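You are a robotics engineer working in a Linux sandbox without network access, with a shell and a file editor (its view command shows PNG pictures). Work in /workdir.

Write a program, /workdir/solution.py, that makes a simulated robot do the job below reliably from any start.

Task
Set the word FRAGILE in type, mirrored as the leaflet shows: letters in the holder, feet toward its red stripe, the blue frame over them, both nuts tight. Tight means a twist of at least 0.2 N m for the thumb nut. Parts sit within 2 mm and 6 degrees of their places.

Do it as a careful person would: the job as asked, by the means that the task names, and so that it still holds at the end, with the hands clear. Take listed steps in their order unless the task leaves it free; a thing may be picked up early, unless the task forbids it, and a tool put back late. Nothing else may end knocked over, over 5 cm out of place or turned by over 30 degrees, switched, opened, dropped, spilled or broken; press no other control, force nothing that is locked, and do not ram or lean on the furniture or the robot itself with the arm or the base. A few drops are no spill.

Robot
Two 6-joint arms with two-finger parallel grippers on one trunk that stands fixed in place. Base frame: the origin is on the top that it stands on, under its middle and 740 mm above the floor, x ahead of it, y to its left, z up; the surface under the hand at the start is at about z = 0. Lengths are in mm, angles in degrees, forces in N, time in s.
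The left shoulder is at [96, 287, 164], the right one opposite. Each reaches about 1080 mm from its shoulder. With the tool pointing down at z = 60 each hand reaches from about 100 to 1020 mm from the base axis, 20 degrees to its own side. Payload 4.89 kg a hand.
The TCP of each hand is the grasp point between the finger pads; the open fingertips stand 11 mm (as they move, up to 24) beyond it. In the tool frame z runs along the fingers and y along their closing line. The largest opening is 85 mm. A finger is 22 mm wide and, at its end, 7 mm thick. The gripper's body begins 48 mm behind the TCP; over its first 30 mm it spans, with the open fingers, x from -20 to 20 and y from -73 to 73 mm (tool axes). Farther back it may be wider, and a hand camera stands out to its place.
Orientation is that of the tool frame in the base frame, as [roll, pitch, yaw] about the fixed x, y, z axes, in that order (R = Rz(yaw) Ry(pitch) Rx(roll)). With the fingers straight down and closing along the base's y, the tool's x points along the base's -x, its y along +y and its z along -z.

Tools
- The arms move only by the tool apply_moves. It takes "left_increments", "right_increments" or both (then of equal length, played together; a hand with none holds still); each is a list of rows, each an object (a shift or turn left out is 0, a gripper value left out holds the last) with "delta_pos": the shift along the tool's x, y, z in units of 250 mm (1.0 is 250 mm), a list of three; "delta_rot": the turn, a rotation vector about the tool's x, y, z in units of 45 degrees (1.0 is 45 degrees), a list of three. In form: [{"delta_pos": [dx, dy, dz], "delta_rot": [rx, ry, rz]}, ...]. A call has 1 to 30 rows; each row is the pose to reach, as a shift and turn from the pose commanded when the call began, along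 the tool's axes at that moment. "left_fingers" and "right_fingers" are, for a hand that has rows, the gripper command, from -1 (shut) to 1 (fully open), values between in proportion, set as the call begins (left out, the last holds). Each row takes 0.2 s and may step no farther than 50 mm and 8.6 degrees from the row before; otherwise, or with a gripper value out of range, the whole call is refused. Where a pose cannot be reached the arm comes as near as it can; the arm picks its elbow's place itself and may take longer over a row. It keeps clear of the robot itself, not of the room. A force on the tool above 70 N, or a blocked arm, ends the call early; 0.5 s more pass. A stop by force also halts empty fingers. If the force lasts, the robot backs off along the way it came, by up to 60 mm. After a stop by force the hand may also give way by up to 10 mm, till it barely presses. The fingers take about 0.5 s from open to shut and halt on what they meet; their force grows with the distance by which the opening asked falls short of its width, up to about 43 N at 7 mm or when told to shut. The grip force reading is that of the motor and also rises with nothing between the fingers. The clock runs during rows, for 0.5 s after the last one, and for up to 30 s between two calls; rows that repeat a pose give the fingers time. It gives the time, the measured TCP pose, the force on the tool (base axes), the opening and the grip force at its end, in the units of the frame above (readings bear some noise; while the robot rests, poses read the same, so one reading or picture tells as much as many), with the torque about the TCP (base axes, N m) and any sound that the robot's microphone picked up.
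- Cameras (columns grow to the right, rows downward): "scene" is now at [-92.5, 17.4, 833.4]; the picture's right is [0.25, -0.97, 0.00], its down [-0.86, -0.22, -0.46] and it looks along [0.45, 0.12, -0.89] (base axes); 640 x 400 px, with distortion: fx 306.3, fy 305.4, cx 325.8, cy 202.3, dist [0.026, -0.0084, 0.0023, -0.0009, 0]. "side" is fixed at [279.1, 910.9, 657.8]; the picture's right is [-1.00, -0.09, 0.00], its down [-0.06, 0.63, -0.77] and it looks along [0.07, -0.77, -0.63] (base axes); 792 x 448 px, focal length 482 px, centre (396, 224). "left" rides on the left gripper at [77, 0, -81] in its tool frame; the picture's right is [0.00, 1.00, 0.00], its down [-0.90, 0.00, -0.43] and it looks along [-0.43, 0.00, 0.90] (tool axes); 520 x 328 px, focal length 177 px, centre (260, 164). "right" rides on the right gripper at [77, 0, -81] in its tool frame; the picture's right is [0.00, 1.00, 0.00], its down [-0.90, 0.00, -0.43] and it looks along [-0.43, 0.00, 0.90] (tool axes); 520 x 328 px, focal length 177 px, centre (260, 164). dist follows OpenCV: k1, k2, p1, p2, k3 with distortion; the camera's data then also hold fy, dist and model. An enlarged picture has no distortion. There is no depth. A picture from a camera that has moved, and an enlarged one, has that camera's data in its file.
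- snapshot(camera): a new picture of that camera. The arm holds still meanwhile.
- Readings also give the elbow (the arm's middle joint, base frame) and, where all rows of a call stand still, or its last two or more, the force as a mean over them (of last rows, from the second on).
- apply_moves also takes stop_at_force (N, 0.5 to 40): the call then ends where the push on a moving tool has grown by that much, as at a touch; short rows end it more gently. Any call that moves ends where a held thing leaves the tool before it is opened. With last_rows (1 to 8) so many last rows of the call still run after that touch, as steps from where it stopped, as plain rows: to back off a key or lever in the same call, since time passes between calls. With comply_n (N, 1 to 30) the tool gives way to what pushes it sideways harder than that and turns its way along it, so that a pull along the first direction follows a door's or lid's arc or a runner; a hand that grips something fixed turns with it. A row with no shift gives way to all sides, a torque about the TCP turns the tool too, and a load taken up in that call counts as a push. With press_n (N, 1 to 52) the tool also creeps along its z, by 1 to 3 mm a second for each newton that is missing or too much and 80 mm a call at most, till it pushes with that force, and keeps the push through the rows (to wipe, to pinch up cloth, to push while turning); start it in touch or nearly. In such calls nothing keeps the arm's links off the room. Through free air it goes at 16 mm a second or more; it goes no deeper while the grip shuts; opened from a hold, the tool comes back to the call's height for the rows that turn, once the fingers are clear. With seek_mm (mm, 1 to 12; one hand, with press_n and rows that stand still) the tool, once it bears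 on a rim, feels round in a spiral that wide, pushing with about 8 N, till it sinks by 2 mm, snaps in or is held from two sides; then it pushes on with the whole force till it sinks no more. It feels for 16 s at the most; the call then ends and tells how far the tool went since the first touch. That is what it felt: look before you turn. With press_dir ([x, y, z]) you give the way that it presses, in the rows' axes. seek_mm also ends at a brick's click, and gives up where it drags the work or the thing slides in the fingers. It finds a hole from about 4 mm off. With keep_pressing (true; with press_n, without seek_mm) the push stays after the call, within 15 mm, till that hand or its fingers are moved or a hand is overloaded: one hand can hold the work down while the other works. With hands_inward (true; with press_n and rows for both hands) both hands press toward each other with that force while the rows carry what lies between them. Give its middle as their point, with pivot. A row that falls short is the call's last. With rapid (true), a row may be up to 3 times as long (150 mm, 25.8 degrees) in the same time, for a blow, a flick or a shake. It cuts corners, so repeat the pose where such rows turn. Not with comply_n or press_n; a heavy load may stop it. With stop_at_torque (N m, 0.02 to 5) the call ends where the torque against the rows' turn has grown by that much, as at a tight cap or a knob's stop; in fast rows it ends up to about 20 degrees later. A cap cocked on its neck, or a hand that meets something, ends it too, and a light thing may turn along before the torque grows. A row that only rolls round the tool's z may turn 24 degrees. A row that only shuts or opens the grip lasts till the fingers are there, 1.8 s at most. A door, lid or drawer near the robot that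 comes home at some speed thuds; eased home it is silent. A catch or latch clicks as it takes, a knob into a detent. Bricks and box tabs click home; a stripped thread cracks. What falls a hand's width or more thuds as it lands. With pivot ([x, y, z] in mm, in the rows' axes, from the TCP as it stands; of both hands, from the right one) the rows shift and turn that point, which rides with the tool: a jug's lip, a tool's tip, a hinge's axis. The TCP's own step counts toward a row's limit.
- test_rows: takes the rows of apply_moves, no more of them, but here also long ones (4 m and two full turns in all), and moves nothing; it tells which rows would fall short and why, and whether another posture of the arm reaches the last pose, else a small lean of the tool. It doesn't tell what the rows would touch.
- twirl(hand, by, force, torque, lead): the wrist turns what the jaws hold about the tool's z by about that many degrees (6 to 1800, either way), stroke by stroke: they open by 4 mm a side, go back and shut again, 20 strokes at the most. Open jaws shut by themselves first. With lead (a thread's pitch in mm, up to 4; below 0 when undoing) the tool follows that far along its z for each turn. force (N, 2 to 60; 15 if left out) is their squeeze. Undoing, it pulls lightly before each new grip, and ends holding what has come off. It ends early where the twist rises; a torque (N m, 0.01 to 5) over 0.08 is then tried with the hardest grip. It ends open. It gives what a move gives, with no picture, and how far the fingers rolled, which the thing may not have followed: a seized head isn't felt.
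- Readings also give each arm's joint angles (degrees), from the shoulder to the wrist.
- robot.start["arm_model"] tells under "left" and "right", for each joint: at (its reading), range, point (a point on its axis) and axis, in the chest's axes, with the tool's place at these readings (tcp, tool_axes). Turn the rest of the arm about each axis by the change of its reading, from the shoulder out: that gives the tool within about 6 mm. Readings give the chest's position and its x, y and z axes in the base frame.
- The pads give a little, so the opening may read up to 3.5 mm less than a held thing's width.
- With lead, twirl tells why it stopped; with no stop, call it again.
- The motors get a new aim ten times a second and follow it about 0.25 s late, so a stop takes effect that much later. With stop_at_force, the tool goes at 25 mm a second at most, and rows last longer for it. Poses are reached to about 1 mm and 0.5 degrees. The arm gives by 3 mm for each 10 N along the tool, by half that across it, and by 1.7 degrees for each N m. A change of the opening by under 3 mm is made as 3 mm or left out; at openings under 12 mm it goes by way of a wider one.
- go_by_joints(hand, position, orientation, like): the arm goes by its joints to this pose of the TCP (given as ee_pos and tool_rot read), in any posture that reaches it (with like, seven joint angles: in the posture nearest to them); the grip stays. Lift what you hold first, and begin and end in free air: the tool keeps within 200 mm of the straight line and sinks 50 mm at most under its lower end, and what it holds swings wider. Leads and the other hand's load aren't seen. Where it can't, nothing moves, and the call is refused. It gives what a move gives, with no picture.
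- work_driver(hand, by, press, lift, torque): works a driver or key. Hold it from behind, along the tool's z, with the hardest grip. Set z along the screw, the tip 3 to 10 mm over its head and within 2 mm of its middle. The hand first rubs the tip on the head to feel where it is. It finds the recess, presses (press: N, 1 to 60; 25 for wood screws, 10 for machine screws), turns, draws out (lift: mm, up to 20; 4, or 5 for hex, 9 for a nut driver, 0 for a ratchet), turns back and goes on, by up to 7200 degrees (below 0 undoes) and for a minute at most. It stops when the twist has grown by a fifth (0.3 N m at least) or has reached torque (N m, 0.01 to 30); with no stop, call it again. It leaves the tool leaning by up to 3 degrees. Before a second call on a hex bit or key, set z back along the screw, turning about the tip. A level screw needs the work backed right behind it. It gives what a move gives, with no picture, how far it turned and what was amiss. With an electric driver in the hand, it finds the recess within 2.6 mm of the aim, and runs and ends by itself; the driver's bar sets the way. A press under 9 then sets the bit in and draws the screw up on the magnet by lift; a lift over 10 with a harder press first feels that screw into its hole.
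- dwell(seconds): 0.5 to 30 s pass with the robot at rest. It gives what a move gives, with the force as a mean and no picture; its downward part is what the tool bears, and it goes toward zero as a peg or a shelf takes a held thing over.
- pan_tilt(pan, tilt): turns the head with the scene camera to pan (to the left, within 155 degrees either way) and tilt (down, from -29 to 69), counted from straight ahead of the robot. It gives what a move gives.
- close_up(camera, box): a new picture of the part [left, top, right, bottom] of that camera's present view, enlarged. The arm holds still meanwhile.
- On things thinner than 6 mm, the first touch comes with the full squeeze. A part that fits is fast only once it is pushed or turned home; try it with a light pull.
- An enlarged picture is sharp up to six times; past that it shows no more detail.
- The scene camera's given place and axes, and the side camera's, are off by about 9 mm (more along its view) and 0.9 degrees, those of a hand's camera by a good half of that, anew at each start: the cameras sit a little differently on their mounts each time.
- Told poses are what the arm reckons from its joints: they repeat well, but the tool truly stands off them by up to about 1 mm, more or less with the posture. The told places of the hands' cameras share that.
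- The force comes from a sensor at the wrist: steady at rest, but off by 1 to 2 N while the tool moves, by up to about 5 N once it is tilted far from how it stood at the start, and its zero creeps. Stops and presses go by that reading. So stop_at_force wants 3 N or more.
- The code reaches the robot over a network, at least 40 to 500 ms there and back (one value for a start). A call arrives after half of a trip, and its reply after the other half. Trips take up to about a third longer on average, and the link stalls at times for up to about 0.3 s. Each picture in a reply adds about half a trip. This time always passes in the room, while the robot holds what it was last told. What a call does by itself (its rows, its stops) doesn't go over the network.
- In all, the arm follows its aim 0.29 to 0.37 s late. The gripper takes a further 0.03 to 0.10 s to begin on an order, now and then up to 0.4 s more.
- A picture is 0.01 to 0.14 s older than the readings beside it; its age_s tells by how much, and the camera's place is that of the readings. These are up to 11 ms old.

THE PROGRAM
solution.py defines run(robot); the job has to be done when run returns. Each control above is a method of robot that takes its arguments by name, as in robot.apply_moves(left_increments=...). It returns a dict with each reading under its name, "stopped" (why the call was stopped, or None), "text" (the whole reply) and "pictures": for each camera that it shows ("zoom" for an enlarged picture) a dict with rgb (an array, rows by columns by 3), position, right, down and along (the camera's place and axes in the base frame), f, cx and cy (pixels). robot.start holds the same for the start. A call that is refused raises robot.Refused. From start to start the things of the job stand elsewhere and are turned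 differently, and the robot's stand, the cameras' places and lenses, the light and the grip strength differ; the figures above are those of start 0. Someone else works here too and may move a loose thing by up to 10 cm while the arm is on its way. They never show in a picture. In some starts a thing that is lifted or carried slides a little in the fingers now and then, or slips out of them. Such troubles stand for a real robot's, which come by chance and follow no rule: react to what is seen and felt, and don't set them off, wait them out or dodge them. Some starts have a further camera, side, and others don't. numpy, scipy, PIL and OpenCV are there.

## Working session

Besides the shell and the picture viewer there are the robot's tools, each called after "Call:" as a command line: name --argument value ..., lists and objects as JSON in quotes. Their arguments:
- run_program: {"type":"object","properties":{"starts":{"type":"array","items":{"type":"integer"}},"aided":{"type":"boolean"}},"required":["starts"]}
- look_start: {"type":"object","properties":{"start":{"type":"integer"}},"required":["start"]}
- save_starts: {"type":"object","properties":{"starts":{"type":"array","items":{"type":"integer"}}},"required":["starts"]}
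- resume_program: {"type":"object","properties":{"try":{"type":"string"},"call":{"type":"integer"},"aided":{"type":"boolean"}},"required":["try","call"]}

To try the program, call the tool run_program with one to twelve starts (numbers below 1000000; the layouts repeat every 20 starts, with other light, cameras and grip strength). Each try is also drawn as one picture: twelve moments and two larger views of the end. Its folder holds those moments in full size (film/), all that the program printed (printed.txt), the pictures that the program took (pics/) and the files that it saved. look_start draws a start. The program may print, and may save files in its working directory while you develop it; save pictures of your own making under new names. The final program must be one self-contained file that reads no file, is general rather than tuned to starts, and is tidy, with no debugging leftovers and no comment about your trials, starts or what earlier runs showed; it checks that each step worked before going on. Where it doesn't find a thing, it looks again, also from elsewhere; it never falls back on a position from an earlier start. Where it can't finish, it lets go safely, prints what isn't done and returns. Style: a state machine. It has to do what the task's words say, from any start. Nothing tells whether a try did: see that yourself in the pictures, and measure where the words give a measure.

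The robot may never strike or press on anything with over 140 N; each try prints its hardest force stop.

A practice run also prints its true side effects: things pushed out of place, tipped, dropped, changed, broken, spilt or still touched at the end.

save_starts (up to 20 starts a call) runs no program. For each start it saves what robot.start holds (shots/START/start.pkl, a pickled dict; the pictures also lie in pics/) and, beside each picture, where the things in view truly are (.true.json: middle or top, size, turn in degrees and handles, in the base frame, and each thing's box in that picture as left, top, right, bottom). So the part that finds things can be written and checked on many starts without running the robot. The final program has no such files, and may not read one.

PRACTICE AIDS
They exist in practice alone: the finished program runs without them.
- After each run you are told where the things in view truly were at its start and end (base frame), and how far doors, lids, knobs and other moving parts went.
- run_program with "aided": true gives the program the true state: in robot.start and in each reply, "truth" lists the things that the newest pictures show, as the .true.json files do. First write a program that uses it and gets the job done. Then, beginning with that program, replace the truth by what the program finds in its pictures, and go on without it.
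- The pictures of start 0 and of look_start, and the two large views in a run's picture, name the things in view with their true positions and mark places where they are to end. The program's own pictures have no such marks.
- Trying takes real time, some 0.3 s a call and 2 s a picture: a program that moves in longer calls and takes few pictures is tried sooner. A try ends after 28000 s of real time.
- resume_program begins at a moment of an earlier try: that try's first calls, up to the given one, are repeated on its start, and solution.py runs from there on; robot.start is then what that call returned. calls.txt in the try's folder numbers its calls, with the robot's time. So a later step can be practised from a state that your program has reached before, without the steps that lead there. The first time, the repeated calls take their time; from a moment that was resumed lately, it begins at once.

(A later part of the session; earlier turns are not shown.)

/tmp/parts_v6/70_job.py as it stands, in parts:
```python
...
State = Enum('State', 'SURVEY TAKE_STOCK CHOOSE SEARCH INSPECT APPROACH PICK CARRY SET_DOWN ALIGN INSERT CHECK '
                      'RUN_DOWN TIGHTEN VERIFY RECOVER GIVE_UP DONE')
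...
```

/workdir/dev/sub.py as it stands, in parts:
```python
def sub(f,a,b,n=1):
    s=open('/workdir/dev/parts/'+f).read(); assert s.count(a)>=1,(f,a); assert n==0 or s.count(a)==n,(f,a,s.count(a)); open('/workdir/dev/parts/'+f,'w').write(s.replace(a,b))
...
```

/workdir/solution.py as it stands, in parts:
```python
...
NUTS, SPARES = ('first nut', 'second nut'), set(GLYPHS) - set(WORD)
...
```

```bash
cd /workdir; head -c 29000 dev/parts/70_job.py
```

```text
# ---------------------------------------------------------------- the job

State = Enum('State', 'SURVEY TAKE_STOCK CHOOSE SEARCH INSPECT APPROACH PICK CARRY SET_DOWN ALIGN INSERT CHECK '
                      'RUN_DOWN TIGHTEN VERIFY RECOVER GIVE_UP DONE')
MOST_SETBACKS, MOST_STEPS, MOST_ATTEMPTS = 18, 600, 4
LEAD = 1.0                                         # of the studs' thread
SEAT_TORQUE, TORQUE, LEAST_TORQUE = 0.3, 0.28, 0.23    # N m: while spinning; at rest, aimed for and accepted


class Job:
    """The state machine: each state is a method that gives the next state or raises a Setback."""

    def __init__(self, robot):
        self.link = Link(robot)
        self.arms = [Arm(self.link, name) for name in ('left', 'right')]
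        self.bench = Bench()
        self.planner = Planner(self.bench, self.arms)
        self.head = self.head_views = self.side_views = self.sighted = None
        self.part = self.plan = self.label = None
        self.views = []                       # of the part that is to be taken
        self.gripped = self.descent = None    # the grip as it was taken; the tool's way from over a place into it
        self.stale = False                    # whether the table has to be surveyed anew
        self.holding, self.swept, self.attempts = False, False, 0

    def run(self):
        state, setbacks = State.SURVEY, 0
        for step in itertools.count():
            try:
                state = getattr(self, state.name.lower())()
            except Exception as setback:    # whatever went wrong, the hands have to come clear
                print(f'{state.name}: {setback}')
                setbacks += 1
                state = State.DONE if state is State.GIVE_UP else State.RECOVER
            if state is State.DONE:
                return
            if setbacks > MOST_SETBACKS or step > MOST_STEPS:
                state = State.GIVE_UP

    # ---- moving and looking

    def park(self, arm):
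        if arm.parked:
            return
        legs = arm.high_road(arm.aim, arm.parking)
        if self.bench.leaflet is not None:
            way = arm.aim, arm.parking, self.planner.room(arm, CLUTTER), hand_balls(arm.opening)
            legs = next(filter(arm.can_follow, arm.routes(*way)), None) or arm.best_road(*way)
        arm.follow(legs)

    def travel(self, arm, pose, hand=None):
        """Takes a hand to a pose by a clear way; tells whether there was one."""
        room = self.planner.room(arm, CLUTTER, doubt=6 if self.bench.holder is not None else 25)
        for legs in arm.routes(arm.aim, pose, room, hand_balls(arm.opening) if hand is None else hand):
            for other in self.arms:
                if other is not arm:
                    self.park(other)
            if arm.can_follow(legs):
                self.arm = arm
                arm.follow(legs)
                return True
        return False

    def calibrate_camera(self, arm):
        if not arm.camera.calibrated:
            arm.set_fingers(OPEN)
            view = arm.camera.look(moved(arm.pose, -30 * Z), 1.6)
            arm.camera.calibrated = calibrate(view, OPEN) > 0.72
        return arm.camera.calibrated

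    def look_at(self, target, distance, zoom, side=None, arm=None):
        """A hand camera's view of a target, from above or from a side, or None if no hand gets there."""
        options = [(cost + self.planner.switch(each) + 3 * (each is not (arm or each)), each, pose)
                   for each in self.arms for cost, pose in each.viewpoints(target, distance, side)]
        rooms, tried = {each: self.planner.room(each, CLUTTER, doubt=20) for each in self.arms}, []
        for _, each, pose in sorted(options, key=lambda option: option[0]):
            fresh = len(tried) < 12 and all(other is not each or gap(old, pose)[1] > 35 for other, old in tried)
            if fresh and rooms[each].clearance(each.balls(pose, hand_balls(OPEN))) > 6:
                if self.travel(each, pose) and self.calibrate_camera(each):
                    return each.look(target, zoom)
                tried.append((each, pose))
        return None

    def head_tiles(self):
        """Enlarged views of the head camera that cover the table."""
        if self.head is None:
            self.link.call('pan_tilt', pan=0, tilt=62)
            self.head = Camera(self.link.robot, 'scene', lambda: np.eye(4), (20, 20, 20, 0.08, 0.08, 0.9))
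        head = self.head
        pixels = head.pixels(grid(range(0, 661, 30), range(-510, 631, 30))).reshape(-1, 2)
        zoom = min(6, 1600 / head.focal)
        size, overlap = head.size / zoom, 0.074 * head.focal
        low, high = np.maximum(pixels.min(0), 0), np.minimum(pixels.max(0), head.size)
        counts = np.ceil((high - low - overlap) / (size - overlap)).astype(int)
        centres = np.array(list(itertools.product(*map(np.linspace, low + size / 2, high - size / 2, counts))))
        return [head.enlarge(centre, zoom) for centre in centres
                if (np.abs(pixels - centre) < (size - overlap) / 2).all(1).any()]

    def holder_views(self, pose):
        """Measures the holder from both its sides and tells its ends apart by the stripe; gives the views."""
        bench, sides = self.bench, sorted((pose[:3, 1], -pose[:3, 1]), key=lambda side: side[0])
        views = [self.look_at(moved(pose, 20 * Z), 200, 1.3, unit(Z + 0.6 * side)) for side in sides]
        views = list(filter(None, views))
        fits = bench.agree_on_holder(pose, views)
        matches = [(view, found.pose) for view, found in zip(views, fits) if found.share > 0.38]
        if not matches:
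            raise Setback("the holder wasn't found")
        views, sights = zip(*matches)
        poses = [levelled(np.mean(sights, 0)) @ turn(Z, way) for way in (0, 180)]
        for view, sight in zip(views, sights):
            view.told = poses[0] @ inv(sight) @ view.told
        redness = [stripe_redness(pose, views) for pose in poses]
        redness = [0.35 if value is None else value for value in redness]
        if abs(redness[0] - redness[1]) > 0.2:
            bench.holder = poses[np.argmax(redness)]
        elif bench.holder is not None and gap(poses[0], bench.holder)[1] < 45:
            bench.holder = poses[0]
        else:
            raise Setback("the holder's stripe wasn't found")
        return views

    def identify(self, part, side, arm):
        """Takes a close look at a part from one side; gives the part as it turns out to be, or None."""
        frame = part.kind == 'frame'
        view = self.look_at(part.middle, 230 if frame else 175, 1.3 if frame else 2.2, side, arm)
        if view is None:
            return None
        self.views = [view]
        if frame:
            found = refit(part, [view], 25)
            return found if found and found.share > 0.55 else None
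        if part.stray:
            self.views = [*self.side_views, view]
            return refit(part, self.views, 6, self.bench.cover)
        spot = part.middle * (1, 1, 0) + self.bench.ground(part.middle) * Z
        found = recognise(view, spot, 14, self.bench.taken(but=part))
        if found and found.kind == 'letter' and found.pose[2, 2] > -0.5:
            facing = self.look_at(found.middle, 190, 2.6, unit(found.pose[:3, 2] + 0.8 * Z))
            found = facing and refit(found, [view, facing], 6)
            found = found and (named(found, facing) or found)
            self.views = [facing, view]
        return found

    def see_holder(self, view, screens):
        """The holder's pose as one close view shows it."""
        found = self.bench.find_holder(self.bench.holder, view, screens)
        if found is None:
            raise Setback("the holder isn't where it was")
        self.bench.holder = levelled(found.pose)
        return found.pose

    def see_held(self, view):
        """Measures how the part sits in the fingers; gives its pose, or None if it isn't seen there."""
        kind = self.plan.part.kind
        found = in_fingers(kind, self.gripped, view)
        if found.share < 0.5:
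            return None
        pose = shift(*unit(view.eye - found.pose[:3, 3]) * (0.3 if kind == 'nut' else 1.1)) @ found.pose
        self.plan.grip = inv(pose) @ view.tool    # from so near, a part seems a little farther off than it is
        return pose

    def seen_in_place(self, label, views):
        """A part's pose in the holder's frame, or None; one that should be there gets a second, closer look."""
        bench = self.bench
        pose = bench.seated(label, views, read=label not in bench.fitted)
        if pose is None and label in bench.fitted:
            view = self.look_at(moved(bench.holder @ PLACES[label], 10 * Z), 190, 1.1 if label == 'frame' else 1.8)
            if view:
                self.see_holder(view, [])
                pose = bench.seated(label, [view], read=False)
        return pose

    def held_middle(self):
        return moved(self.arm.pose @ inv(self.plan.grip), SHAPES[self.plan.part.kind].middle)

    def lower(self, height):
        """Lowers the held part till it touches, which is expected at about this height."""
        arm = self.arm
        drop = moved(arm.aim @ inv(self.plan.grip), SHAPES[self.plan.part.kind].corners)[:, 2].min() - height
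        resting_pose = shift(z=-drop) @ arm.aim
        if not arm.feel(shift(z=min(drop, 14)) @ resting_pose, 4, 5):
            arm.feel(shift(z=-6) @ resting_pose, 1.5, 4)

    def let_go(self, slack):
        """Opens the fingers a little and draws them back."""
        arm = self.arm
        arm.set_fingers(min(arm.opening + slack, OPEN))
        self.holding = False
        if arm.play(arm.path(arm.aim, arm.aim @ shift(z=-55), step=20)):
            arm.go(shift(z=40) @ arm.aim, 20)

    # ---- the states

    def survey(self):
        for arm in self.arms:
            self.park(arm)
            arm.set_fingers(OPEN)
        self.head_views, self.swept, self.stale = self.head_tiles(), False, False
        bench, overview = self.bench, Overview(self.head_views)
        frame = bench.sight_frame(overview) if bench.wanted == ['frame'] else None
        if frame and bench.on_holder(frame):    # it hides the holder, so it has to come off first
            bench.list_parts(overview)
            return State.CHOOSE
        self.sighted = bench.sight_holder(overview)
        return State.TAKE_STOCK

    def take_stock(self):
        bench = self.bench
        self.side_views = views = self.holder_views(levelled(self.sighted))
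        labels = [*bench.fitted, *bench.wanted]
        for step in reversed(STEPS):
            for label in (label for label in step if label in labels):
                bench.record(label, self.seen_in_place(label, views))
            if any(label in bench.fitted for label in step):
                break    # what lies under a fitted part can't have left
        sighted = min((self.sighted @ turn(Z, way) for way in (0, 180)), key=lambda pose: gap(pose, bench.holder)[1])
        view = self.head_views[0]
        self.head.error = inv(view.told) @ bench.holder @ inv(sighted) @ view.pose
        fit(bench.assembly, bench.holder, self.head_views, FIXED, (2, 1.5, 1, 1, 0.7, 0.7), camera=self.head)
        bench.list_parts(Overview(self.head_views), bench.strays(views) if len(views) > 1 else [])
        return State.CHOOSE

    def choose(self):
        bench = self.bench
        if self.stale:
            return State.SURVEY
        self.label, self.plan = None, self.planner.best([part for part in bench.loose if part.stray])
        if self.plan:
            self.part = self.plan.part
            return State.INSPECT
        for self.label in NUTS:
            if self.label in bench.fitted and self.label not in bench.tight:
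                return State.RUN_DOWN
        self.label = None
        if not bench.wanted:
            return State.VERIFY
        self.plan = self.planner.best([part for part in bench.loose if bench.labels(part)])
        if self.plan is None:
            return State.SEARCH
        self.part = self.plan.part
        return State.INSPECT

    def search(self):
        """Looks with a hand at what the head couldn't tell, and then all over the table."""
        bench = self.bench
        doubtful = [part for part in bench.loose if part.kind == 'letter' or bench.labels(part)]
        for self.part in (part for part in doubtful if not part.inspected):
            self.plan = None
            return State.INSPECT
        self.plan = self.planner.best([part for part in doubtful if bench.needs(part)])
        if self.plan:
            self.part = self.plan.part
            return State.INSPECT
        if bench.unclear:
            spot = bench.unclear.pop(0)
            view = self.look_at(spot + 17 * Z, 175, 2.2)
            bench.replace(None, view and recognise(view, spot, 22, bench.taken()))
        elif not self.swept:
            self.swept = True
            targets = grid((160, 330, 480), (450, 160, -130, -400)).reshape(-1, 3)
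            views = filter(None, (self.look_at(target, 290, 1.3) for target in targets))
            bench.collect(Overview(list(views)), np.False_)
        else:
            raise Setback(f"no part that can be taken was found for: {', '.join(bench.wanted)}")
        return State.CHOOSE

    def inspect(self):
        """A first close look at the part, from another side than the one from which it is to be taken."""
        bench, plan, part = self.bench, self.plan, self.part
        arm, across = (plan.arm, plan.grasp[:3, 1]) if plan else (self.arm, Y)
        sides = sorted((unit(Z + 0.45 * way * across) for way in (-1, 1)), key=lambda side: min(
            (cost for cost, _ in arm.viewpoints(part.middle, 175, side)), default=np.inf))
        found = next(filter(None, (self.identify(part, side, plan and arm) for side in sides)), None)
        bench.replace(part, None)
        if found is None:
            bench.refuted.append(part.middle)
            raise Setback(f"the {part.kind} isn't where it was seen")
        for label in bench.labels(found):
            if length(found.pose[:3, 3] - moved(bench.holder, PLACES[label][:3, 3])) < 9:
                self.label = label
                if self.confirm(self.views[-1]):
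                    return State.CHOOSE
        self.part = replace(found, inspected=True)
        bench.replace(None, self.part)
        return State.APPROACH if bench.needs(self.part) else State.CHOOSE

    def approach(self):
        """Brings the open hand before the part and looks once more, at the part and at its neighbours."""
        bench, arrived, looks = self.bench, None, 0
        for _ in range(12):
            self.plan = plan = self.planner.best([self.part])
            if plan is None:
                return State.CHOOSE
            arm = plan.arm
            there = arrived is arm and max(gap(arm.aim, plan.standoff)) < 14
            if not there and not self.travel(arm, plan.standoff):
                self.planner.failures.append((arm, plan.grasp, np.inf))
                continue
            if not self.calibrate_camera(arm):
                raise Setback(f"the {arm.name} camera doesn't see its fingers")
            arm.set_fingers(plan.opening)
            if there or (arrived is arm and looks > 2):
                return State.PICK
            view = arm.look(self.part.middle, 1.1 if self.part.kind == 'frame' else 2.2)
            arrived, views, looks = arm, self.views + [view], looks + 1
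            found = refit(self.part, views, 6, bench.cover)
            if found is None:
                raise Setback(f"the {self.part.kind} isn't where it was seen")
            bench.replace(self.part, found)
            self.part = found
            for other in bench.loose:
                if other is not found and other.kind != 'frame' and length(other.middle - found.middle) < 80:
                    bench.replace(other, refit(other, views, 8) or other)
        raise Setback(f'no way to the {self.part.kind} was found')

    def pick(self):
        arm, plan = self.arm, self.plan
        lifted, room = plan.over(plan.part.pose), self.planner.room(arm, CLUTTER, without=plan.part)
        if not arm.can_follow([[plan.grasp], [lifted]]):
            self.planner.failures.append((arm, plan.grasp, np.inf))
            return State.APPROACH
        if not any(arm.can_follow([[lifted], *legs, [plan.goal @ plan.grip]])
                   for legs in arm.routes(lifted, plan.over(plan.goal), room, plan.balls())):
            self.planner.failures += [(arm, plan.goal @ plan.grip, 6), (arm, plan.grasp, 4)]
            return State.APPROACH
        self.planner.failures.append((arm, plan.grasp, 3))
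        arm.go(plan.standoff)
        if arm.feel(plan.grasp, 5, 8) and gap(arm.pose, plan.grasp)[0] > 2.5:
            raise Setback('the fingers met something')
        arm.set_fingers(0)
        least, most = (4, plan.opening - 1) if plan.rough else (plan.width - 3.7, plan.width + 1.7)
        if not least < arm.opening < most:
            raise Setback(f'the fingers missed the {plan.part.kind}')
        self.holding, self.label, self.gripped, self.attempts = True, plan.label, plan.grip, 0
        self.stale = plan.rough or plan.part.stray or (plan.part.kind == 'frame' and not plan.label)
        self.bench.replace(plan.part, None)
        return State.CARRY

    def carry(self):
        arm, plan = self.arm, self.plan
        arm.go(plan.over(plan.part.pose), 20)
        if not self.travel(arm, plan.over(plan.goal), plan.balls()):
            raise Setback(f'there is no way on with the {plan.part.kind}')
        return State.ALIGN if plan.label else State.SET_DOWN

    def set_down(self):
        """Sets the part down off the holder, to be taken anew."""
        arm, plan = self.arm, self.plan
        self.see_held(arm.look(self.held_middle(), 1.15 if plan.part.kind == 'frame' else 1.8))
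        pose, hand = plan.goal @ plan.grip, hand_balls(plan.opening)
        if np.isfinite(arm.strain(pose)) and self.planner.room(arm, -1).clearance(arm.balls(pose, hand)) > 1:
            arm.go(plan.over(plan.goal))
        self.lower(moved(plan.goal, SHAPES[plan.part.kind].corners)[:, 2].min())
        self.bench.replace(None, replace(plan.part, pose=arm.pose @ inv(plan.grip), inspected=False))
        self.let_go(SLACK)
        return State.CHOOSE

    def align(self):
        """Brings the part right over its place, seeing both in one picture."""
        arm, plan, shape = self.arm, self.plan, SHAPES[self.plan.part.kind]
        for _ in range(4):
            view = arm.look(self.held_middle() - 16 * Z, 1.15 if plan.label == 'frame' else 1.8)
            held = self.see_held(view)
            if held is None or angle(held[:3, 2], -view.tool[:3, 2]) > 25:
                raise Setback(f"the {plan.part.kind} doesn't sit right in the fingers")
            holder = self.see_holder(view, [(shape, held)])
            plan.goal = min((holder @ seat for seat in seats(plan.label)), key=lambda goal: gap(goal, held)[1])
            if plan.part.kind == 'nut':
                plan.goal = axes(held[:3, 0], Z, self.bench.find_stud(plan.label, holder, view, [(shape, held)])[:3, 3])
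            self.descent = inv(view.tool) @ plan.goal @ plan.grip
            underside = shape.corners[shape.corners[:, 2] < 0.1]
            miss = moved(held, underside) - moved(plan.goal, underside)
            if length(miss[:, :2]).max() < 1.2:
                break
            seat = arm.aim @ self.descent
            arm.go(shift(z=HOVER - plan.goal[2, 3]) @ seat)
            self.descent = inv(arm.aim) @ seat
        return State.INSERT

    def insert(self):
        arm, plan = self.arm, self.plan
        seat = arm.aim @ self.descent
        first_touch, seated, force = {'frame': (30, 2.5, 14), 'nut': (12, 7.4, 5)}.get(plan.part.kind, (10, 2.2, 8))
        if not arm.feel(shift(z=first_touch) @ seat, 5, 6):
            arm.feel(shift(z=-2.5) @ seat, 1.5, force)
        height = arm.pose[2, 3] - seat[2, 3]
        if height > seated:
            self.attempts += 1
            arm.go(shift(z=HOVER - plan.goal[2, 3]) @ seat, 10)
            if self.attempts == MOST_ATTEMPTS:
                raise Setback(f'the {plan.label} stops {height:.0f} mm above its place')
            return State.ALIGN
        if plan.part.kind == 'nut':
            self.bench.record(plan.label, shift(z=height) @ PLACES[plan.label])
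            arm.set_fingers(plan.width + 11)
            self.holding = False
            return State.RUN_DOWN
        self.let_go(11)
        return State.CHECK

    def confirm(self, view):
        """Records the part that is being fitted if the view shows it in its place; tells whether it does."""
        bench, label = self.bench, self.label
        self.see_holder(view, [(SHAPES[kind_of(label)], bench.holder @ PLACES[label])])
        bench.record(label, bench.seated(label, [view]))
        return label in bench.fitted

    def check(self):
        label, holder = self.label, self.bench.holder
        middle = moved(holder @ PLACES[label], SHAPES[kind_of(label)].middle)
        zoom = 1.1 if label == 'frame' else 1.8
        if not self.confirm(self.arm.look(middle, zoom)):
            view = self.look_at(middle, 190, zoom, unit(Z - 0.6 * holder[:3, 1] * np.sign(holder[0, 1])))
            if not (view and self.confirm(view)):
                raise Setback(f"the {label} isn't in its place")
        self.stale |= self.bench.wanted == ['frame']    # the word is read once more before the frame goes over it
        return State.CHOOSE

    def run_down(self):
        """Spins a nut down its stud till it bears on the frame."""
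        bench, label = self.bench, self.label
        above = PLACES[label][:3, 3] + (6.5 + finger_reach(25)) * Z
        if length(self.arm.aim[:3, 3] - moved(bench.holder, above)) > 25:
            options = [(arm, arm.rolled(moved(bench.holder, above + 50 * Z), -Z, roll))
                       for arm in self.arms for roll in (-90, 0, 90)]
            options.sort(key=lambda option: self.planner.effort(*option))
            if not any(self.travel(arm, pose) and self.calibrate_camera(arm) for arm, pose in options):
                raise Setback(f'no hand gets to the {label}')
            self.arm.set_fingers(40)
            self.see_holder(self.arm.look(moved(bench.holder, above - 24 * Z), 1.8), [])
        arm, centre = self.arm, moved(bench.holder, above)
        for _ in range(4):
            pose = arm.rolled(centre, -Z, arm.roll(arm.aim))
            if arm.feel(pose, 5, 10) and gap(arm.pose, pose)[0] > 3:
                raise Setback(f'the fingers met something at the {label}')
            stopped = self.link.call('twirl', hand=arm.name, by=1800, lead=LEAD, torque=SEAT_TORQUE)
            arm.aim = arm.pose
            centre[:2] = arm.pose[:2, 3]
            if stopped:
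                break
        if arm.opening < 20:
            raise Setback(f"the {label} isn't between the fingers")
        return State.TIGHTEN

    def tighten(self):
        """Turns the nut on slowly. Its thread drags while it turns, so only the twist that stays at rest counts."""
        arm, bench, label = self.arm, self.bench, self.label
        if arm.roll(arm.aim) > 70:
            arm.go(arm.aim @ turn(Z, -120))
        zero, most = arm.resting_torque(3), 0.0
        arm.set_fingers(0)
        for _ in range(18):
            arm.follow([[arm.aim @ turn(Z, way) for way in np.linspace(0, 5, 41)[1:]]])
            most = max(most, arm.resting_torque(8) - zero)
            if most > TORQUE:
                break
        nut = inv(bench.holder) @ arm.pose @ turn(Z, 15)
        self.let_go(12)
        if most < LEAST_TORQUE:
            raise Setback(f'the {label} holds only {most:.2f} N m')
        print(f'The {label} holds {most:.2f} N m.')
        bench.tight.add(label)
        bench.record(label, nut)
        return State.CHOOSE

    def verify(self):
        bench = self.bench
        views = self.holder_views(bench.holder)
        amiss = [label for label in PLACES if self.seen_in_place(label, views) is None]
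        for arm in self.arms:
            self.park(arm)
        print(f"Not seen in place: {', '.join(amiss)}." if amiss else f'{WORD} is set, framed and clamped.')
        return State.DONE

    def recover(self):
        """Puts back what the hand still holds and draws it clear."""
        arm, plan = self.arm, self.plan
        arm.aim = arm.pose
        if self.holding and arm.opening > 5:
            self.holding = False
            arm.go(raised(arm.aim, plan.over(arm.aim @ inv(plan.grip))[2, 3]), 10)
            shape = SHAPES[plan.part.kind]
            homes = self.bench.on_risers() if plan.part.kind == 'frame' else [plan.part.pose]
            home = min(homes, key=lambda pose: self.planner.effort(arm, pose @ plan.grip, arm.aim))
            back = shift(*(moved(home, shape.middle) - self.held_middle())[:2]) @ arm.aim
            if not self.travel(arm, plan.over(home), plan.balls()):
                self.travel(arm, back, plan.balls())
            self.lower(moved(home, shape.corners)[:, 2].min())
        self.holding = False
        if arm.aim[2, 3] < CLUTTER + 50:
            arm.set_fingers(min(arm.opening + 11, plan.opening) if plan else arm.opening)
            for way in (-arm.aim[:3, 2], Z, unit(arm.parking[:3, 3] - arm.aim[:3, 3])):
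                if not arm.feel(shift(*55 * way) @ arm.aim, 8, 12):
                    break
        return State.SURVEY

    def give_up(self):
        bench = self.bench
        undone = [label for label in PLACES if label not in (bench.tight if label in NUTS else bench.fitted)]
        print(f"Giving up. Not done: {', '.join(undone) or 'the last check'}.")
        self.recover()
        for arm in self.arms:
            self.park(arm)
        return State.DONE


def run(robot):
    Job(robot).run()
```

```bash
cd /workdir; ls runs | tail -12; cat dev/lg.sh; cat dev/tail_dbg.py
```

```text
026_start207
026_start209
026_start211
026_start214
027_start221
027_start223
027_start225
027_start227
027_start230
027_start233
027_start236
027_start238
#!/bin/bash
# lg.sh run from to : compact log
f=$(ls -d /workdir/runs/*$1 | tail -1)/log.txt
grep -v 'recognise.*None' $f | awk -v a=$2 -v b=$3 '$1>=a && $1<=b' | grep -v -e 'call apply_moves.*as much as was asked' -e "${4:-zzzz}" | sed 's/; the commanded.*//; s/ \[0\.[0-9]s\]//; s/,//g; s/  */ /g' | cut -c1-165


# ======== development logging (not part of the final file)
import pickle as _pk, time as _time, builtins as _bi, traceback as _tb
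np.set_printoptions(suppress=True)
_LOG = open('log.txt', 'w'); _J = [None]; _REC = []
def _t(): return _J[0].link.reading.get('time_s', 0) if _J[0] else 0
def log(*a): _LOG.write(f'{_t():7.1f} ' + ' '.join(map(str, a)) + '\n'); _LOG.flush()
def print(*a): log('##', *a); _bi.print(f'{_t():.0f}', *[str(x)[:150] for x in a])
def _p(T): return np.r_[T[:3, 3].round(1), round(np.degrees(np.arctan2(T[1, 0], T[0, 0])), 1), round(angle(T[:3, 2], Z), 1)].tolist()
_N = [0]; _TR = [None]
class _R:
    def __init__(s, r): s.r = r
    def __getattr__(s, n):
        f = getattr(s.r, n)
        if n not in ('close_up', 'test_rows', 'apply_moves', 'twirl'): return f
        def g(**k):
            r = f(**k)
            if n == 'close_up': _TR[0] = r.get('truth')
            if n == 'test_rows' and 'every row is in reach' not in r['text']: log('   test_rows', len(list(k.values())[0]), r['text'][:260].replace('\n', ' '))
            if r.get('sound') or 'sound' in r['text']: log('   sound', r.get('sound') or r['text'][r['text'].index('sound'):][:100])
            return r
        return g
_ST = [None]; DROPS = []
def run(robot):
    _RNG[0] = np.random.default_rng(int(abs(robot.start['left_ee_pos'][0]) * 10))
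    Job(_R(robot)).run()
_vi = View.__init__
def _vinit(self, rgb, told, focal, centre, camera):
    _vi(self, rgb, told, focal, centre, camera); _N[0] += 1; self.n = _N[0]
    _pk.dump(dict(rgb=cv2.imencode('.png', rgb)[1], told=told, focal=focal, centre=centre, name=camera.name, mount=camera.mount, error=camera.error,
                  opening=_J[0].link.reading.get(camera.name + '_width'), truth=_TR[0]), open(f'v{self.n:03d}.pkl', 'wb'))
View.__init__ = _vinit
def _wrap(cls, name, show):
    f = getattr(cls, name) if cls else globals()[name]
    def g(*a, **k):
        t = _time.process_time(); r = f(*a, **k)
        try: s = show(r, *a, **k)
        except Exception as e: s = 'LOGERR ' + repr(e)
        if s is not None: log('  ', name, s, f'[{_time.process_time() - t:.1f}s]')
        return r
    setattr(cls, name, g) if cls else globals().__setitem__(name, g)
def _s(x): return x and f'{x.kind} {_p(x.pose)} sh {x.share:.2f} ev {x.evidence:.0f}'
_wrap(None, 'recognise', lambda r, v, spot, *a: f'v{v.n} {spot.round()} -> {_s(r)}')
_wrap(None, 'refit', lambda r, p, vs, *a: f'{[v.n for v in vs]} {p.kind} {_p(p.pose)} -> {_s(r)}')
_wrap(None, 'calibrate', lambda r, v, o: f'v{v.n} {r:.2f} {untwist(v.camera.error).round(2)}')
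_wrap(Bench, 'seated', lambda r, b, l, vs, **k: f'{l} {[v.n for v in vs]} {r is not None and _p(r)} sh {_BF[0].share:.2f}')
_wrap(Planner, 'best', lambda r, *a: r and f'{r.part.kind} {r.arm.name} {r.label} cost {r.cost:.1f} {'ROUGH ' * r.rough}w {r.width:.1f}/{r.opening:.0f} grasp {_p(r.grasp)} goal {_p(r.goal)}')
_wrap(Job, 'travel', lambda r, j, arm, pose, *a, **k: f'{arm.name} {_p(pose)} {r}')
_wrap(Job, 'holder_views', lambda r, j, p: f'{[v.n for v in r]} {_p(j.bench.holder)}')
_wrap(Job, 'see_held', lambda r, j, v: f'v{v.n} {r is not None and _p(r)} sh {_IF[0].share:.2f} slid {(moved(inv(j.plan.grip), SHAPES[j.plan.part.kind].middle) - moved(inv(j.gripped), SHAPES[j.plan.part.kind].middle)).round(1)} {untwist(inv(j.plan.grip) @ j.gripped)[4]:.1f}d')
_wrap(Arm, 'feel', lambda r, a, p, *x: f'{r} to {_p(p)} at {_p(a.pose)} F {a.force}')
_wrap(Arm, 'resting_torque', lambda r, a, n: f'{r:.3f} w {a.opening} roll {a.roll(a.pose):.0f}')
_wrap(Bench, 'find_holder', lambda r, b, p, v, *a: f'v{v.n} {r and (_p(r.pose), round(float(r.share), 2))}')
_wrap(Arm, 'set_fingers', lambda r, a, o: f'{o} -> {a.opening}')
_wrap(Link, 'call', lambda r, l, c, **k: (f'{c} {r} ' + (' '.join(x for x in l.reading['text'].splitlines() if x.startswith(('fingers r', 'strokes'))) if c == 'twirl' else '')) if r or c == 'twirl' else None)
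_wrap(Bench, 'stray_metal', lambda r, b, vs: f'{[v.n for v in vs]} {moved(inv(b.holder), r).round().tolist()}')
_wrap(None, 'find_tumbled', lambda r, *a: f'{_s(r)} mid {r.middle.round(1)}')
_LF = [None]; _fit = fit
def fit(*a, **k):
    _LF[0] = _fit(*a, **k); return _LF[0]
_BF = [None]; _IF = [None]; _bf = best_fit; _inf = in_fingers
def best_fit(x):
    _BF[0] = _bf(x); return _BF[0]
def in_fingers(*a):
    _IF[0] = _inf(*a); return _IF[0]
_ins = Job.insert
def _insert(j):
    n = j.attempts; z = (j.arm.aim @ j.descent)[2, 3]; r = _ins(j)
    if j.attempts > n: print('retry', j.label)
    return r
Job.insert = _insert
ODDS = [0.3]; LATE = [0.2]; _RNG = [None]; FLIP = [0]; QUICK = [0]
_carry = Job.carry
def _c(j):
    p, a = j.plan, j.arm
    k = 'letter' if p.part.kind in WORD else p.part.kind
    if k in DROPS and p.label and (k != 'letter' or _RNG[0].random() < ODDS[0]):
        DROPS.remove(k); a.go(p.over(p.part.pose), 20)
        legs = next(a.routes(a.aim, p.over(p.goal), j.planner.room(a, CLUTTER), p.balls()))
        poses = [q for leg in legs for q in a.path(leg[0], leg[0]) + leg]
        n = int(_RNG[0].uniform(LATE[0], 1.05) * len(poses))
        a.follow([poses[:n + 1]])
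        q = shift(*_RNG[0].normal(0, 9, 2), 8) @ a.aim @ turn(X, _RNG[0].uniform(-18, 18)) @ turn(Y, _RNG[0].uniform(-15, 15))
        if a.can_follow([[q]]): a.go(q)
        a.set_fingers(a.opening + 15); a.set_fingers(0)
        raise Setback(f'practice drop of {p.part.kind} at {_p(a.pose)}')
    return _carry(j)
Job.carry = _c
_choose, _into, _STEPS = Job.choose, Planner.into_holder, STEPS
def _ch(j):
    nuts = [x for x in j.bench.loose if x.kind == 'nut']
    if FLIP[0] and nuts:
        FLIP[0] = 0; TILTS[1] = [-120, 120]
        Planner.into_holder = lambda s, part, floor: part.pose[2, 2] < -0.4 and Plan(part, np.eye(4), 0, 25, 40, 25, arm=s.arms[0], goal=part.pose)
        j.plan = j.planner.best(nuts)
        if j.plan:
            j.part = j.plan.part; j.views = []; log('FLIP'); _FL[0] = 1
            return State.APPROACH
        TILTS[1] = [0]; Planner.into_holder = _into
    if _FL[0]:
        _FL[0] = 0; TILTS[1] = [0]; Planner.into_holder = _into
        return State.SURVEY
    return _choose(j)
_FL = [0]
Job.choose = _ch
_rd = Job.run_down
def _r(j):
    if not QUICK[0]: return _rd(j)
    if j.arm.aim[2, 3] < 80: j.let_go(1)
    j.bench.tight.add(j.label); return State.CHOOSE
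Job.run_down = _r
_wrap(Bench, 'find_stud', lambda r, b, l, h, v, s: f'v{v.n} {_p(r)} off {(r - h @ PLACES[l])[:3, 3].round(1)} sh {_LF[0].share:.2f}')
_wrap(Bench, 'agree_on_holder', lambda r, b, p, vs: f'{[(_p(x.pose), round(float(x.share), 2)) for x in r]}')
def _state(name):
    f = getattr(Job, name)
    def g(self):
        _J[0] = self; _ST[0] = name; log(name.upper(), self.label or '')
        b = self.bench
        _REC.append((name, _N[0], dict(holder=b.holder, leaflet=b.leaflet, risers=b.risers, fitted=b.fitted, bare=b.bare, boards=b.boards if name == 'choose' and _REC[-1][0] == 'take_stock' else None, tight=set(b.tight),
                                       loose=[(x.kind, x.pose) for x in b.loose]), self.plan and self.plan.grip, self.label))
        _pk.dump(_REC, open('states.pkl', 'wb'))
        if name == STOP_AT and len(b.fitted) >= STOP_FITTED: return State.DONE
        try: return f(self)
        except Exception as e:
            if not isinstance(e, Setback): print('CRASH', _tb.format_exc()[-140:]); log(_tb.format_exc())
            raise
    setattr(Job, name, g)
STOP_AT, STOP_FITTED = None, 0
for _st in State:
    if _st is not State.DONE: _state(_st.name.lower())
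```

```bash
cd /workdir/dev; grep -h '##' ../runs/027_start*/log.txt | cut -c1-140 | grep -v 'practice drop' | head -60; echo; bash lg.sh 027_start227 100 140 | head -40
```

```text
  964.3 ## APPROACH: the letter isn't where it was seen
  124.1 ## INSPECT: the L isn't where it was seen
  351.2 ## CARRY: the left arm stopped: stopped in row 4 (left hand): the held thing left the tool; the commanded pose is now the measured o
  118.1 ## CARRY: the left arm stopped: stopped in row 4 (left hand): the held thing left the tool; the commanded pose is now the measured o
  296.4 ## CARRY: the left arm stopped: stopped in row 4 (left hand): the held thing left the tool; the commanded pose is now the measured o
  983.6 ## CARRY: the right arm stopped: stopped in row 6 (right hand): the held thing left the tool; the commanded pose is now the measured
  133.3 ## CRASH  File "solution.py", line 2198, in _c
  133.3 ## CARRY: 
  683.6 ## PICK: the fingers missed the I
   79.7 ## CARRY: the right arm stopped: stopped in row 3 (right hand): the held thing left the tool; the commanded pose is now the measured
  201.7 ## INSPECT: the E isn't where it was seen

 101.9 travel right [341.5 -90.2 106.2 -71.8 180.0] True
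 101.9 ALIGN I
 101.9 see_held v30 [341.3 -89.5 66.3 108.5 0.5] sh 0.93 slid [-0.9 0. 0.1] -0.3d
 101.9 find_holder v30 ([333.9 -67.7 -0.2 108.2 0.3] 0.8)
 101.9 INSERT I
 104.7 feel False to [342.3 -90.9 62.0 -72.0 179.3] at [343.0 -90.2 62.1 -72.0 179.6] F [-0.3 -0.3 -0.8]
 107.1 feel False to [342.3 -90.9 49.5 -72.0 179.3] at [342.7 -90.6 52.5 -72.0 179.4] F [-1.9 -1. 5.7]
 109.0 set_fingers 35.8 -> 35.6
 110.3 CHECK I
 110.3 find_holder v31 ([333.9 -67.9 -0.5 108.2 0.2] 0.82)
 110.3 seated I [31] [-23.8 -0.2 13.2 0.2 0.4] sh 0.83
 110.3 CHOOSE I
 110.3 best F right F cost 1.9 w 24.8/40 grasp [45.3 200.8 38.1 -83.6 180.0] goal [311.5 0.5 14.0 108.2 0.0]
 110.3 INSPECT 
 110.3 travel right [44.8 200.1 94.0 0.0 180.0] False
 114.2 travel right [22.2 222.9 105.7 -45.0 180.0] True
 114.2 recognise v32 [ 45. 201. 3.] -> F [46.7 200.4 0.1 95.9 0.0] sh 0.86 ev 166
 114.2 APPROACH 
 114.2 best F right F cost 1.8 w 24.8/40 grasp [46.7 200.4 38.3 -84.1 180.0] goal [311.5 0.5 14.0 108.2 0.0]
 117.1 travel right [46.7 200.4 113.3 -84.1 180.0] True
 118.5 set_fingers 39.8 -> 39.6
 118.5 refit [32 33] F [46.7 200.4 0.1 95.9 0.0] -> F [46.6 200.6 0.0 96.1 0.1] sh 0.86 ev 166
 118.5 refit [32 33] G [70.1 131.1 6.0 -134.4 0.1] -> G [72.2 132.3 0.0 -133.9 0.1] sh 0.84 ev 85
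 118.5 best F right F cost 1.6 w 24.8/40 grasp [46.6 200.6 38.2 -83.9 179.9] goal [311.5 0.5 14.0 108.2 0.0]
 118.5 set_fingers 39.8 -> 39.6
 118.5 PICK 
 118.5 APPROACH 
 118.5 best F right F cost 3.3 w 24.8/40 grasp [46.6 200.6 38.2 96.1 179.9] goal [311.5 0.5 14.0 108.2 0.0]
 125.2 travel right [46.5 200.5 113.2 96.1 179.9] True
 125.2 set_fingers 39.8 -> 39.6
 125.2 refit [32 34] F [46.6 200.6 0.0 96.1 0.1] -> F [47.9 200.5 0.0 96.3 0.1] sh 0.87 ev 181
 125.2 refit [32 34] G [72.2 132.3 0.0 -133.9 0.1] -> G [73.7 132.2 0.0 -133.8 0.1] sh 0.86 ev 149
 125.2 best F right F cost 2.6 w 24.8/40 grasp [47.8 200.6 38.2 96.3 179.9] goal [311.5 0.5 14.0 108.2 0.0]
 125.2 set_fingers 39.8 -> 39.6
 125.2 PICK 
 130.4 feel False to [47.8 200.6 38.2 96.3 179.9] at [48.2 200.7 37.9 96.3 179.6] F [ 0.3 -0.1 0. ]
 131.9 set_fingers 0 -> 24.8
 131.9 CARRY F
 133.3 ## CRASH File "solution.py" line 2198 in _c
 133.3 Traceback (most recent call last):
```

```bash
cd /workdir/dev; bash lg.sh 027_start221 900 975 | head -50; echo ------; bash lg.sh 027_start233 630 700 | head -50
```

```text
 901.2 travel left [295.0 100.7 95.1 30.0 160.0] True
 901.2 refit [184 185] letter [249.2 73.7 18.4 120.3 104.1] -> letter [249.8 74.6 19.4 120.4 103.7] sh 0.78 ev 91
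 901.2 APPROACH 
 901.2 best letter left None cost 21.2 w 20.6/36 grasp [271.4 87.3 32.7 30.5 166.3] goal [251.8 65.7 17.7 150.0 90.0] [1.8s]
 904.1 travel left [286.9 96.1 105.5 30.5 166.3] True
 904.1 set_fingers 35.6 -> 36.0
 904.1 refit [185 184 186] letter [249.8 74.6 19.4 120.4 103.7] -> letter [249.2 74.4 19.4 120.5 103.7] sh 0.80 ev 94
 904.1 best letter left None cost 21.2 w 20.6/36 grasp [270.8 87.1 32.6 30.5 166.3] goal [251.8 65.7 17.7 150.0 90.0] [1.7s]
 904.1 set_fingers 35.6 -> 36.0
 904.1 PICK 
 911.0 feel False to [270.8 87.1 32.6 30.5 166.3] at [271.0 87.2 32.4 30.6 166.2] F [-0.1 -0.1 -0.3]
 912.5 set_fingers 0 -> 20.8
 912.5 CARRY 
 915.7 travel left [262.3 84.1 104.5 60.0 180.0] True
 915.7 SET_DOWN 
 915.7 see_held v187 [251.8 66.2 85.7 150.0 90.4] sh 0.82 slid [-0.8 -0. 0. ] 0.0d
 920.5 feel False to [262.6 84.6 50.5 60.0 179.9] at [262.7 84.7 50.6 59.9 179.8] F [ 0. 0.3 -0.1]
 923.6 feel True to [262.6 84.6 30.5 60.0 179.9] at [262.2 84.9 36.3 59.9 179.8] F [-0.2 0.3 0.4]
 925.1 set_fingers 35.8 -> 35.5
 926.3 CHOOSE 
 926.3 SEARCH 
 926.3 INSPECT 
 929.3 travel left [520.4 341.2 92.1 90.0 180.0] True
 929.3 recognise v188 [521. 340. 3.] -> I [520.6 340.8 -0.1 -150.1 0.0] sh 0.84 ev 142
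 929.3 APPROACH 
 929.3 best I left I cost 2.2 w 24.8/40 grasp [520.6 340.8 38.1 -150.1 180.0] goal [381.9 45.7 14.0 107.6 0.0]
 934.1 travel left [520.6 340.8 113.1 -150.1 180.0] True
 935.6 set_fingers 39.8 -> 39.7
 935.6 refit [188 189] I [520.6 340.8 -0.1 -150.1 0.0] -> I [520.7 339.9 0.0 -150.0 0.1] sh 0.83 ev 142
 935.6 best I left I cost 1.7 w 24.8/40 grasp [520.7 339.9 38.2 -150.0 179.9] goal [381.9 45.7 14.0 107.6 0.0]
 935.6 set_fingers 39.8 -> 39.7
 935.6 PICK 
 940.5 feel False to [520.7 339.9 38.2 -150.0 179.9] at [520.9 339.4 37.8 -150.0 180.0] F [-0.1 0.2 0. ]
 942.0 set_fingers 0 -> 24.8
 942.0 CARRY I
 947.0 travel left [381.9 45.7 106.2 107.6 180.0] True
 947.0 ALIGN I
 947.0 see_held v190 [382.1 46.2 67.5 107.5 0.1] sh 0.92 slid [-0.3 -0. -0.3] -0.1d
 947.0 find_holder v190 ([388.8 23.5 0.6 -72.4 0.2] 0.66)
 947.0 INSERT I
 950.4 feel False to [381.5 45.7 63.1 107.6 179.6] at [382.2 45.7 63.2 107.5 179.5] F [-0.3 0.6 -0.3]
 953.0 feel True to [381.5 45.7 50.6 107.6 179.6] at [382.1 45.4 52.2 107.6 179.6] F [-0.2 -0.8 0.3]
 954.5 set_fingers 35.8 -> 36.0
 955.8 CHECK I
 955.8 find_holder v191 ([388.5 23.6 0.4 -72.5 0.1] 0.65)
 955.8 seated I [191] [-23.2 0.3 13.7 -0.3 0.2] sh 0.79
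 955.8 CHOOSE I
 955.8 SEARCH 
 955.8 INSPECT 
 958.6 travel left [259.2 80.9 92.5 90.0 180.0] True
------
 630.7 travel left [444.4 483.2 93.1 -75.0 180.0] True
 630.7 set_fingers 85.0 -> 85.3
 630.7 calibrate v150 0.92 [-2.68 1.61 -2.52 -0.03 -0.08 -0.09] [1.0s]
 630.7 recognise v151 [444. 483. 3.] -> A [443.6 486.2 -0.2 -170.5 0.0] sh 0.78 ev 119
 630.7 APPROACH 
 630.7 best A left A cost 2.8 w 24.8/40 grasp [443.6 486.2 38.0 -170.5 180.0] goal [267.4 51.0 14.0 -74.3 0.0]
 637.1 travel left [443.6 486.1 113.0 -170.5 180.0] True
 639.1 set_fingers 39.8 -> 40.5
 639.1 refit [151 152] A [443.6 486.2 -0.2 -170.5 0.0] -> A [443.6 485.8 0.0 -170.4 0.1] sh 0.82 ev 155
 639.1 best A left A cost 2.4 w 24.8/40 grasp [443.6 485.7 38.2 -170.4 179.9] goal [267.4 51.0 14.0 -74.3 0.0]
 639.1 set_fingers 39.8 -> 40.5
 639.1 PICK 
 645.5 feel False to [443.6 485.7 38.2 -170.4 179.9] at [442.9 485.6 38.6 -170.4 179.6] F [-0.3 -0.5 0.6]
 647.2 set_fingers 0 -> 24.8
 647.2 CARRY A
 652.9 travel left [267.4 51.0 106.2 -74.3 180.0] True
 652.9 ALIGN A
 652.9 see_held v153 [266.1 52.9 67.1 -74.6 0.0] sh 0.89 slid [-0.6 0. 0.8] -0.0d
 652.9 find_holder v153 ([259.9 74.5 -0.3 -74.1 0.3] 0.71)
 654.8 see_held v154 [267.0 51.6 68.1 -74.0 0.4] sh 0.88 slid [-0.6 0. 0.8] -0.1d
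 654.8 find_holder v154 ([259.7 74.4 -0.2 -74.1 0.2] 0.74)
 654.8 INSERT A
 658.3 feel False to [266.5 50.2 62.8 -74.1 179.7] at [266.5 50.6 63.5 -74.0 179.6] F [-0.1 -0.1 0.7]
 661.0 feel False to [266.5 50.2 50.3 -74.1 179.7] at [266.7 50.2 52.6 -74.1 179.8] F [-1. 1.3 6.9]
 663.2 set_fingers 35.8 -> 36.0
 664.7 CHECK A
 664.7 find_holder v155 ([259.6 74.5 -1.4 -74.2 0.1] 0.74)
 664.7 seated A [155] [24.5 0.3 13.1 -0.3 0.1] sh 0.82
 664.7 CHOOSE A
 664.7 best I left I cost 3.9 w 24.8/40 grasp [324.0 417.4 38.1 -162.9 179.9] goal [253.0 97.6 14.0 105.8 0.0]
 664.7 INSPECT 
 668.9 travel left [324.4 417.9 93.1 -75.0 180.0] True
 668.9 recognise v156 [324. 417. 3.] -> I [319.9 416.7 5.9 17.6 0.0] sh 0.82 ev 127
 668.9 APPROACH 
 668.9 best I left I cost 3.5 w 24.8/40 grasp [319.9 416.7 44.0 -162.4 180.0] goal [253.0 97.6 14.0 -74.2 0.0]
 673.9 travel left [319.9 416.8 119.0 -162.4 180.0] True
 675.6 set_fingers 39.8 -> 40.1
 675.6 refit [156 157] I [319.9 416.7 5.9 17.6 0.0] -> I [320.2 416.5 6.0 17.6 0.1] sh 0.79 ev 131
 675.6 best I left I cost 3.2 w 24.8/40 grasp [320.1 416.4 44.2 -162.4 179.9] goal [253.0 97.6 14.0 -74.2 0.0]
 675.6 set_fingers 39.8 -> 40.1
 675.6 PICK 
 681.9 feel False to [320.1 416.4 44.2 -162.4 179.9] at [320.3 416.6 43.8 -162.4 179.6] F [-0.3 -0.3 0.7]
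 683.6 set_fingers 0 -> 0.0
 683.6 ## PICK: the fingers missed the I
 683.6 RECOVER 
 685.6 set_fingers 11.0 -> 10.9
 688.7 feel False to [320.2 416.2 98.8 -162.4 179.6] at [320.3 416.5 98.7 -162.4 179.6] F [-0.3 0. 0.1]
 688.7 SURVEY 
 699.3 set_fingers 85.0 -> 84.7
```

```bash
cd /workdir/dev; cat sub.py; cat > /tmp/e.py <<'EOF'
from sub import *
sub('70_job.py', """        for self.label in NUTS:
            if self.label in bench.fitted and self.label not in bench.tight:
                return State.RUN_DOWN
        self.label = None
        if not bench.wanted:
""", """        self.label = next((label for label in NUTS if label in bench.fitted and label not in bench.tight), None)
        if self.label:
            return State.RUN_DOWN
        if not bench.wanted:
""")
sub('70_job.py', """        for self.part in (part for part in doubtful if not part.inspected):
            self.plan = None
            return State.INSPECT
""", """        self.plan, self.part = None, next((part for part in doubtful if not part.inspected), None)
        if self.part:
            return State.INSPECT
""")
EOF
PYTHONPATH=. python /tmp/e.py; awk 'length>120' parts/*.py; grep -n "self.part" parts/70_job.py | head -50; bash mk.sh final; cp -r parts /tmp/parts_v7; tail -5 ../solution.py
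```

```text
def sub(f,a,b,n=1):
    s=open('/workdir/dev/parts/'+f).read(); assert s.count(a)>=1,(f,a); assert n==0 or s.count(a)==n,(f,a,s.count(a)); open('/workdir/dev/parts/'+f,'w').write(s.replace(a,b))
def between(f,a,b,new):
    s=open('/workdir/dev/parts/'+f).read(); i=s.index(a); j=s.index(b,i) if b else len(s); open('/workdir/dev/parts/'+f,'w').write(s[:i]+new+s[j:])
20:        self.part = self.plan = self.label = None
229:            self.part = self.plan.part
239:        self.part = self.plan.part
246:        self.plan, self.part = None, next((part for part in doubtful if not part.inspected), None)
247:        if self.part:
251:            self.part = self.plan.part
268:        bench, plan, part = self.bench, self.plan, self.part
282:        self.part = replace(found, inspected=True)
283:        bench.replace(None, self.part)
284:        return State.APPROACH if bench.needs(self.part) else State.CHOOSE
290:            self.plan = plan = self.planner.best([self.part])
303:            view = arm.look(self.part.middle, 1.1 if self.part.kind == 'frame' else 2.2)
305:            found = refit(self.part, views, 6, bench.cover)
307:                raise Setback(f"the {self.part.kind} isn't where it was seen")
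308:            bench.replace(self.part, found)
309:            self.part = found
313:        raise Setback(f'no way to the {self.part.kind} was found')
2117 ../solution.py
        return State.DONE


def run(robot):
    Job(robot).run()
```

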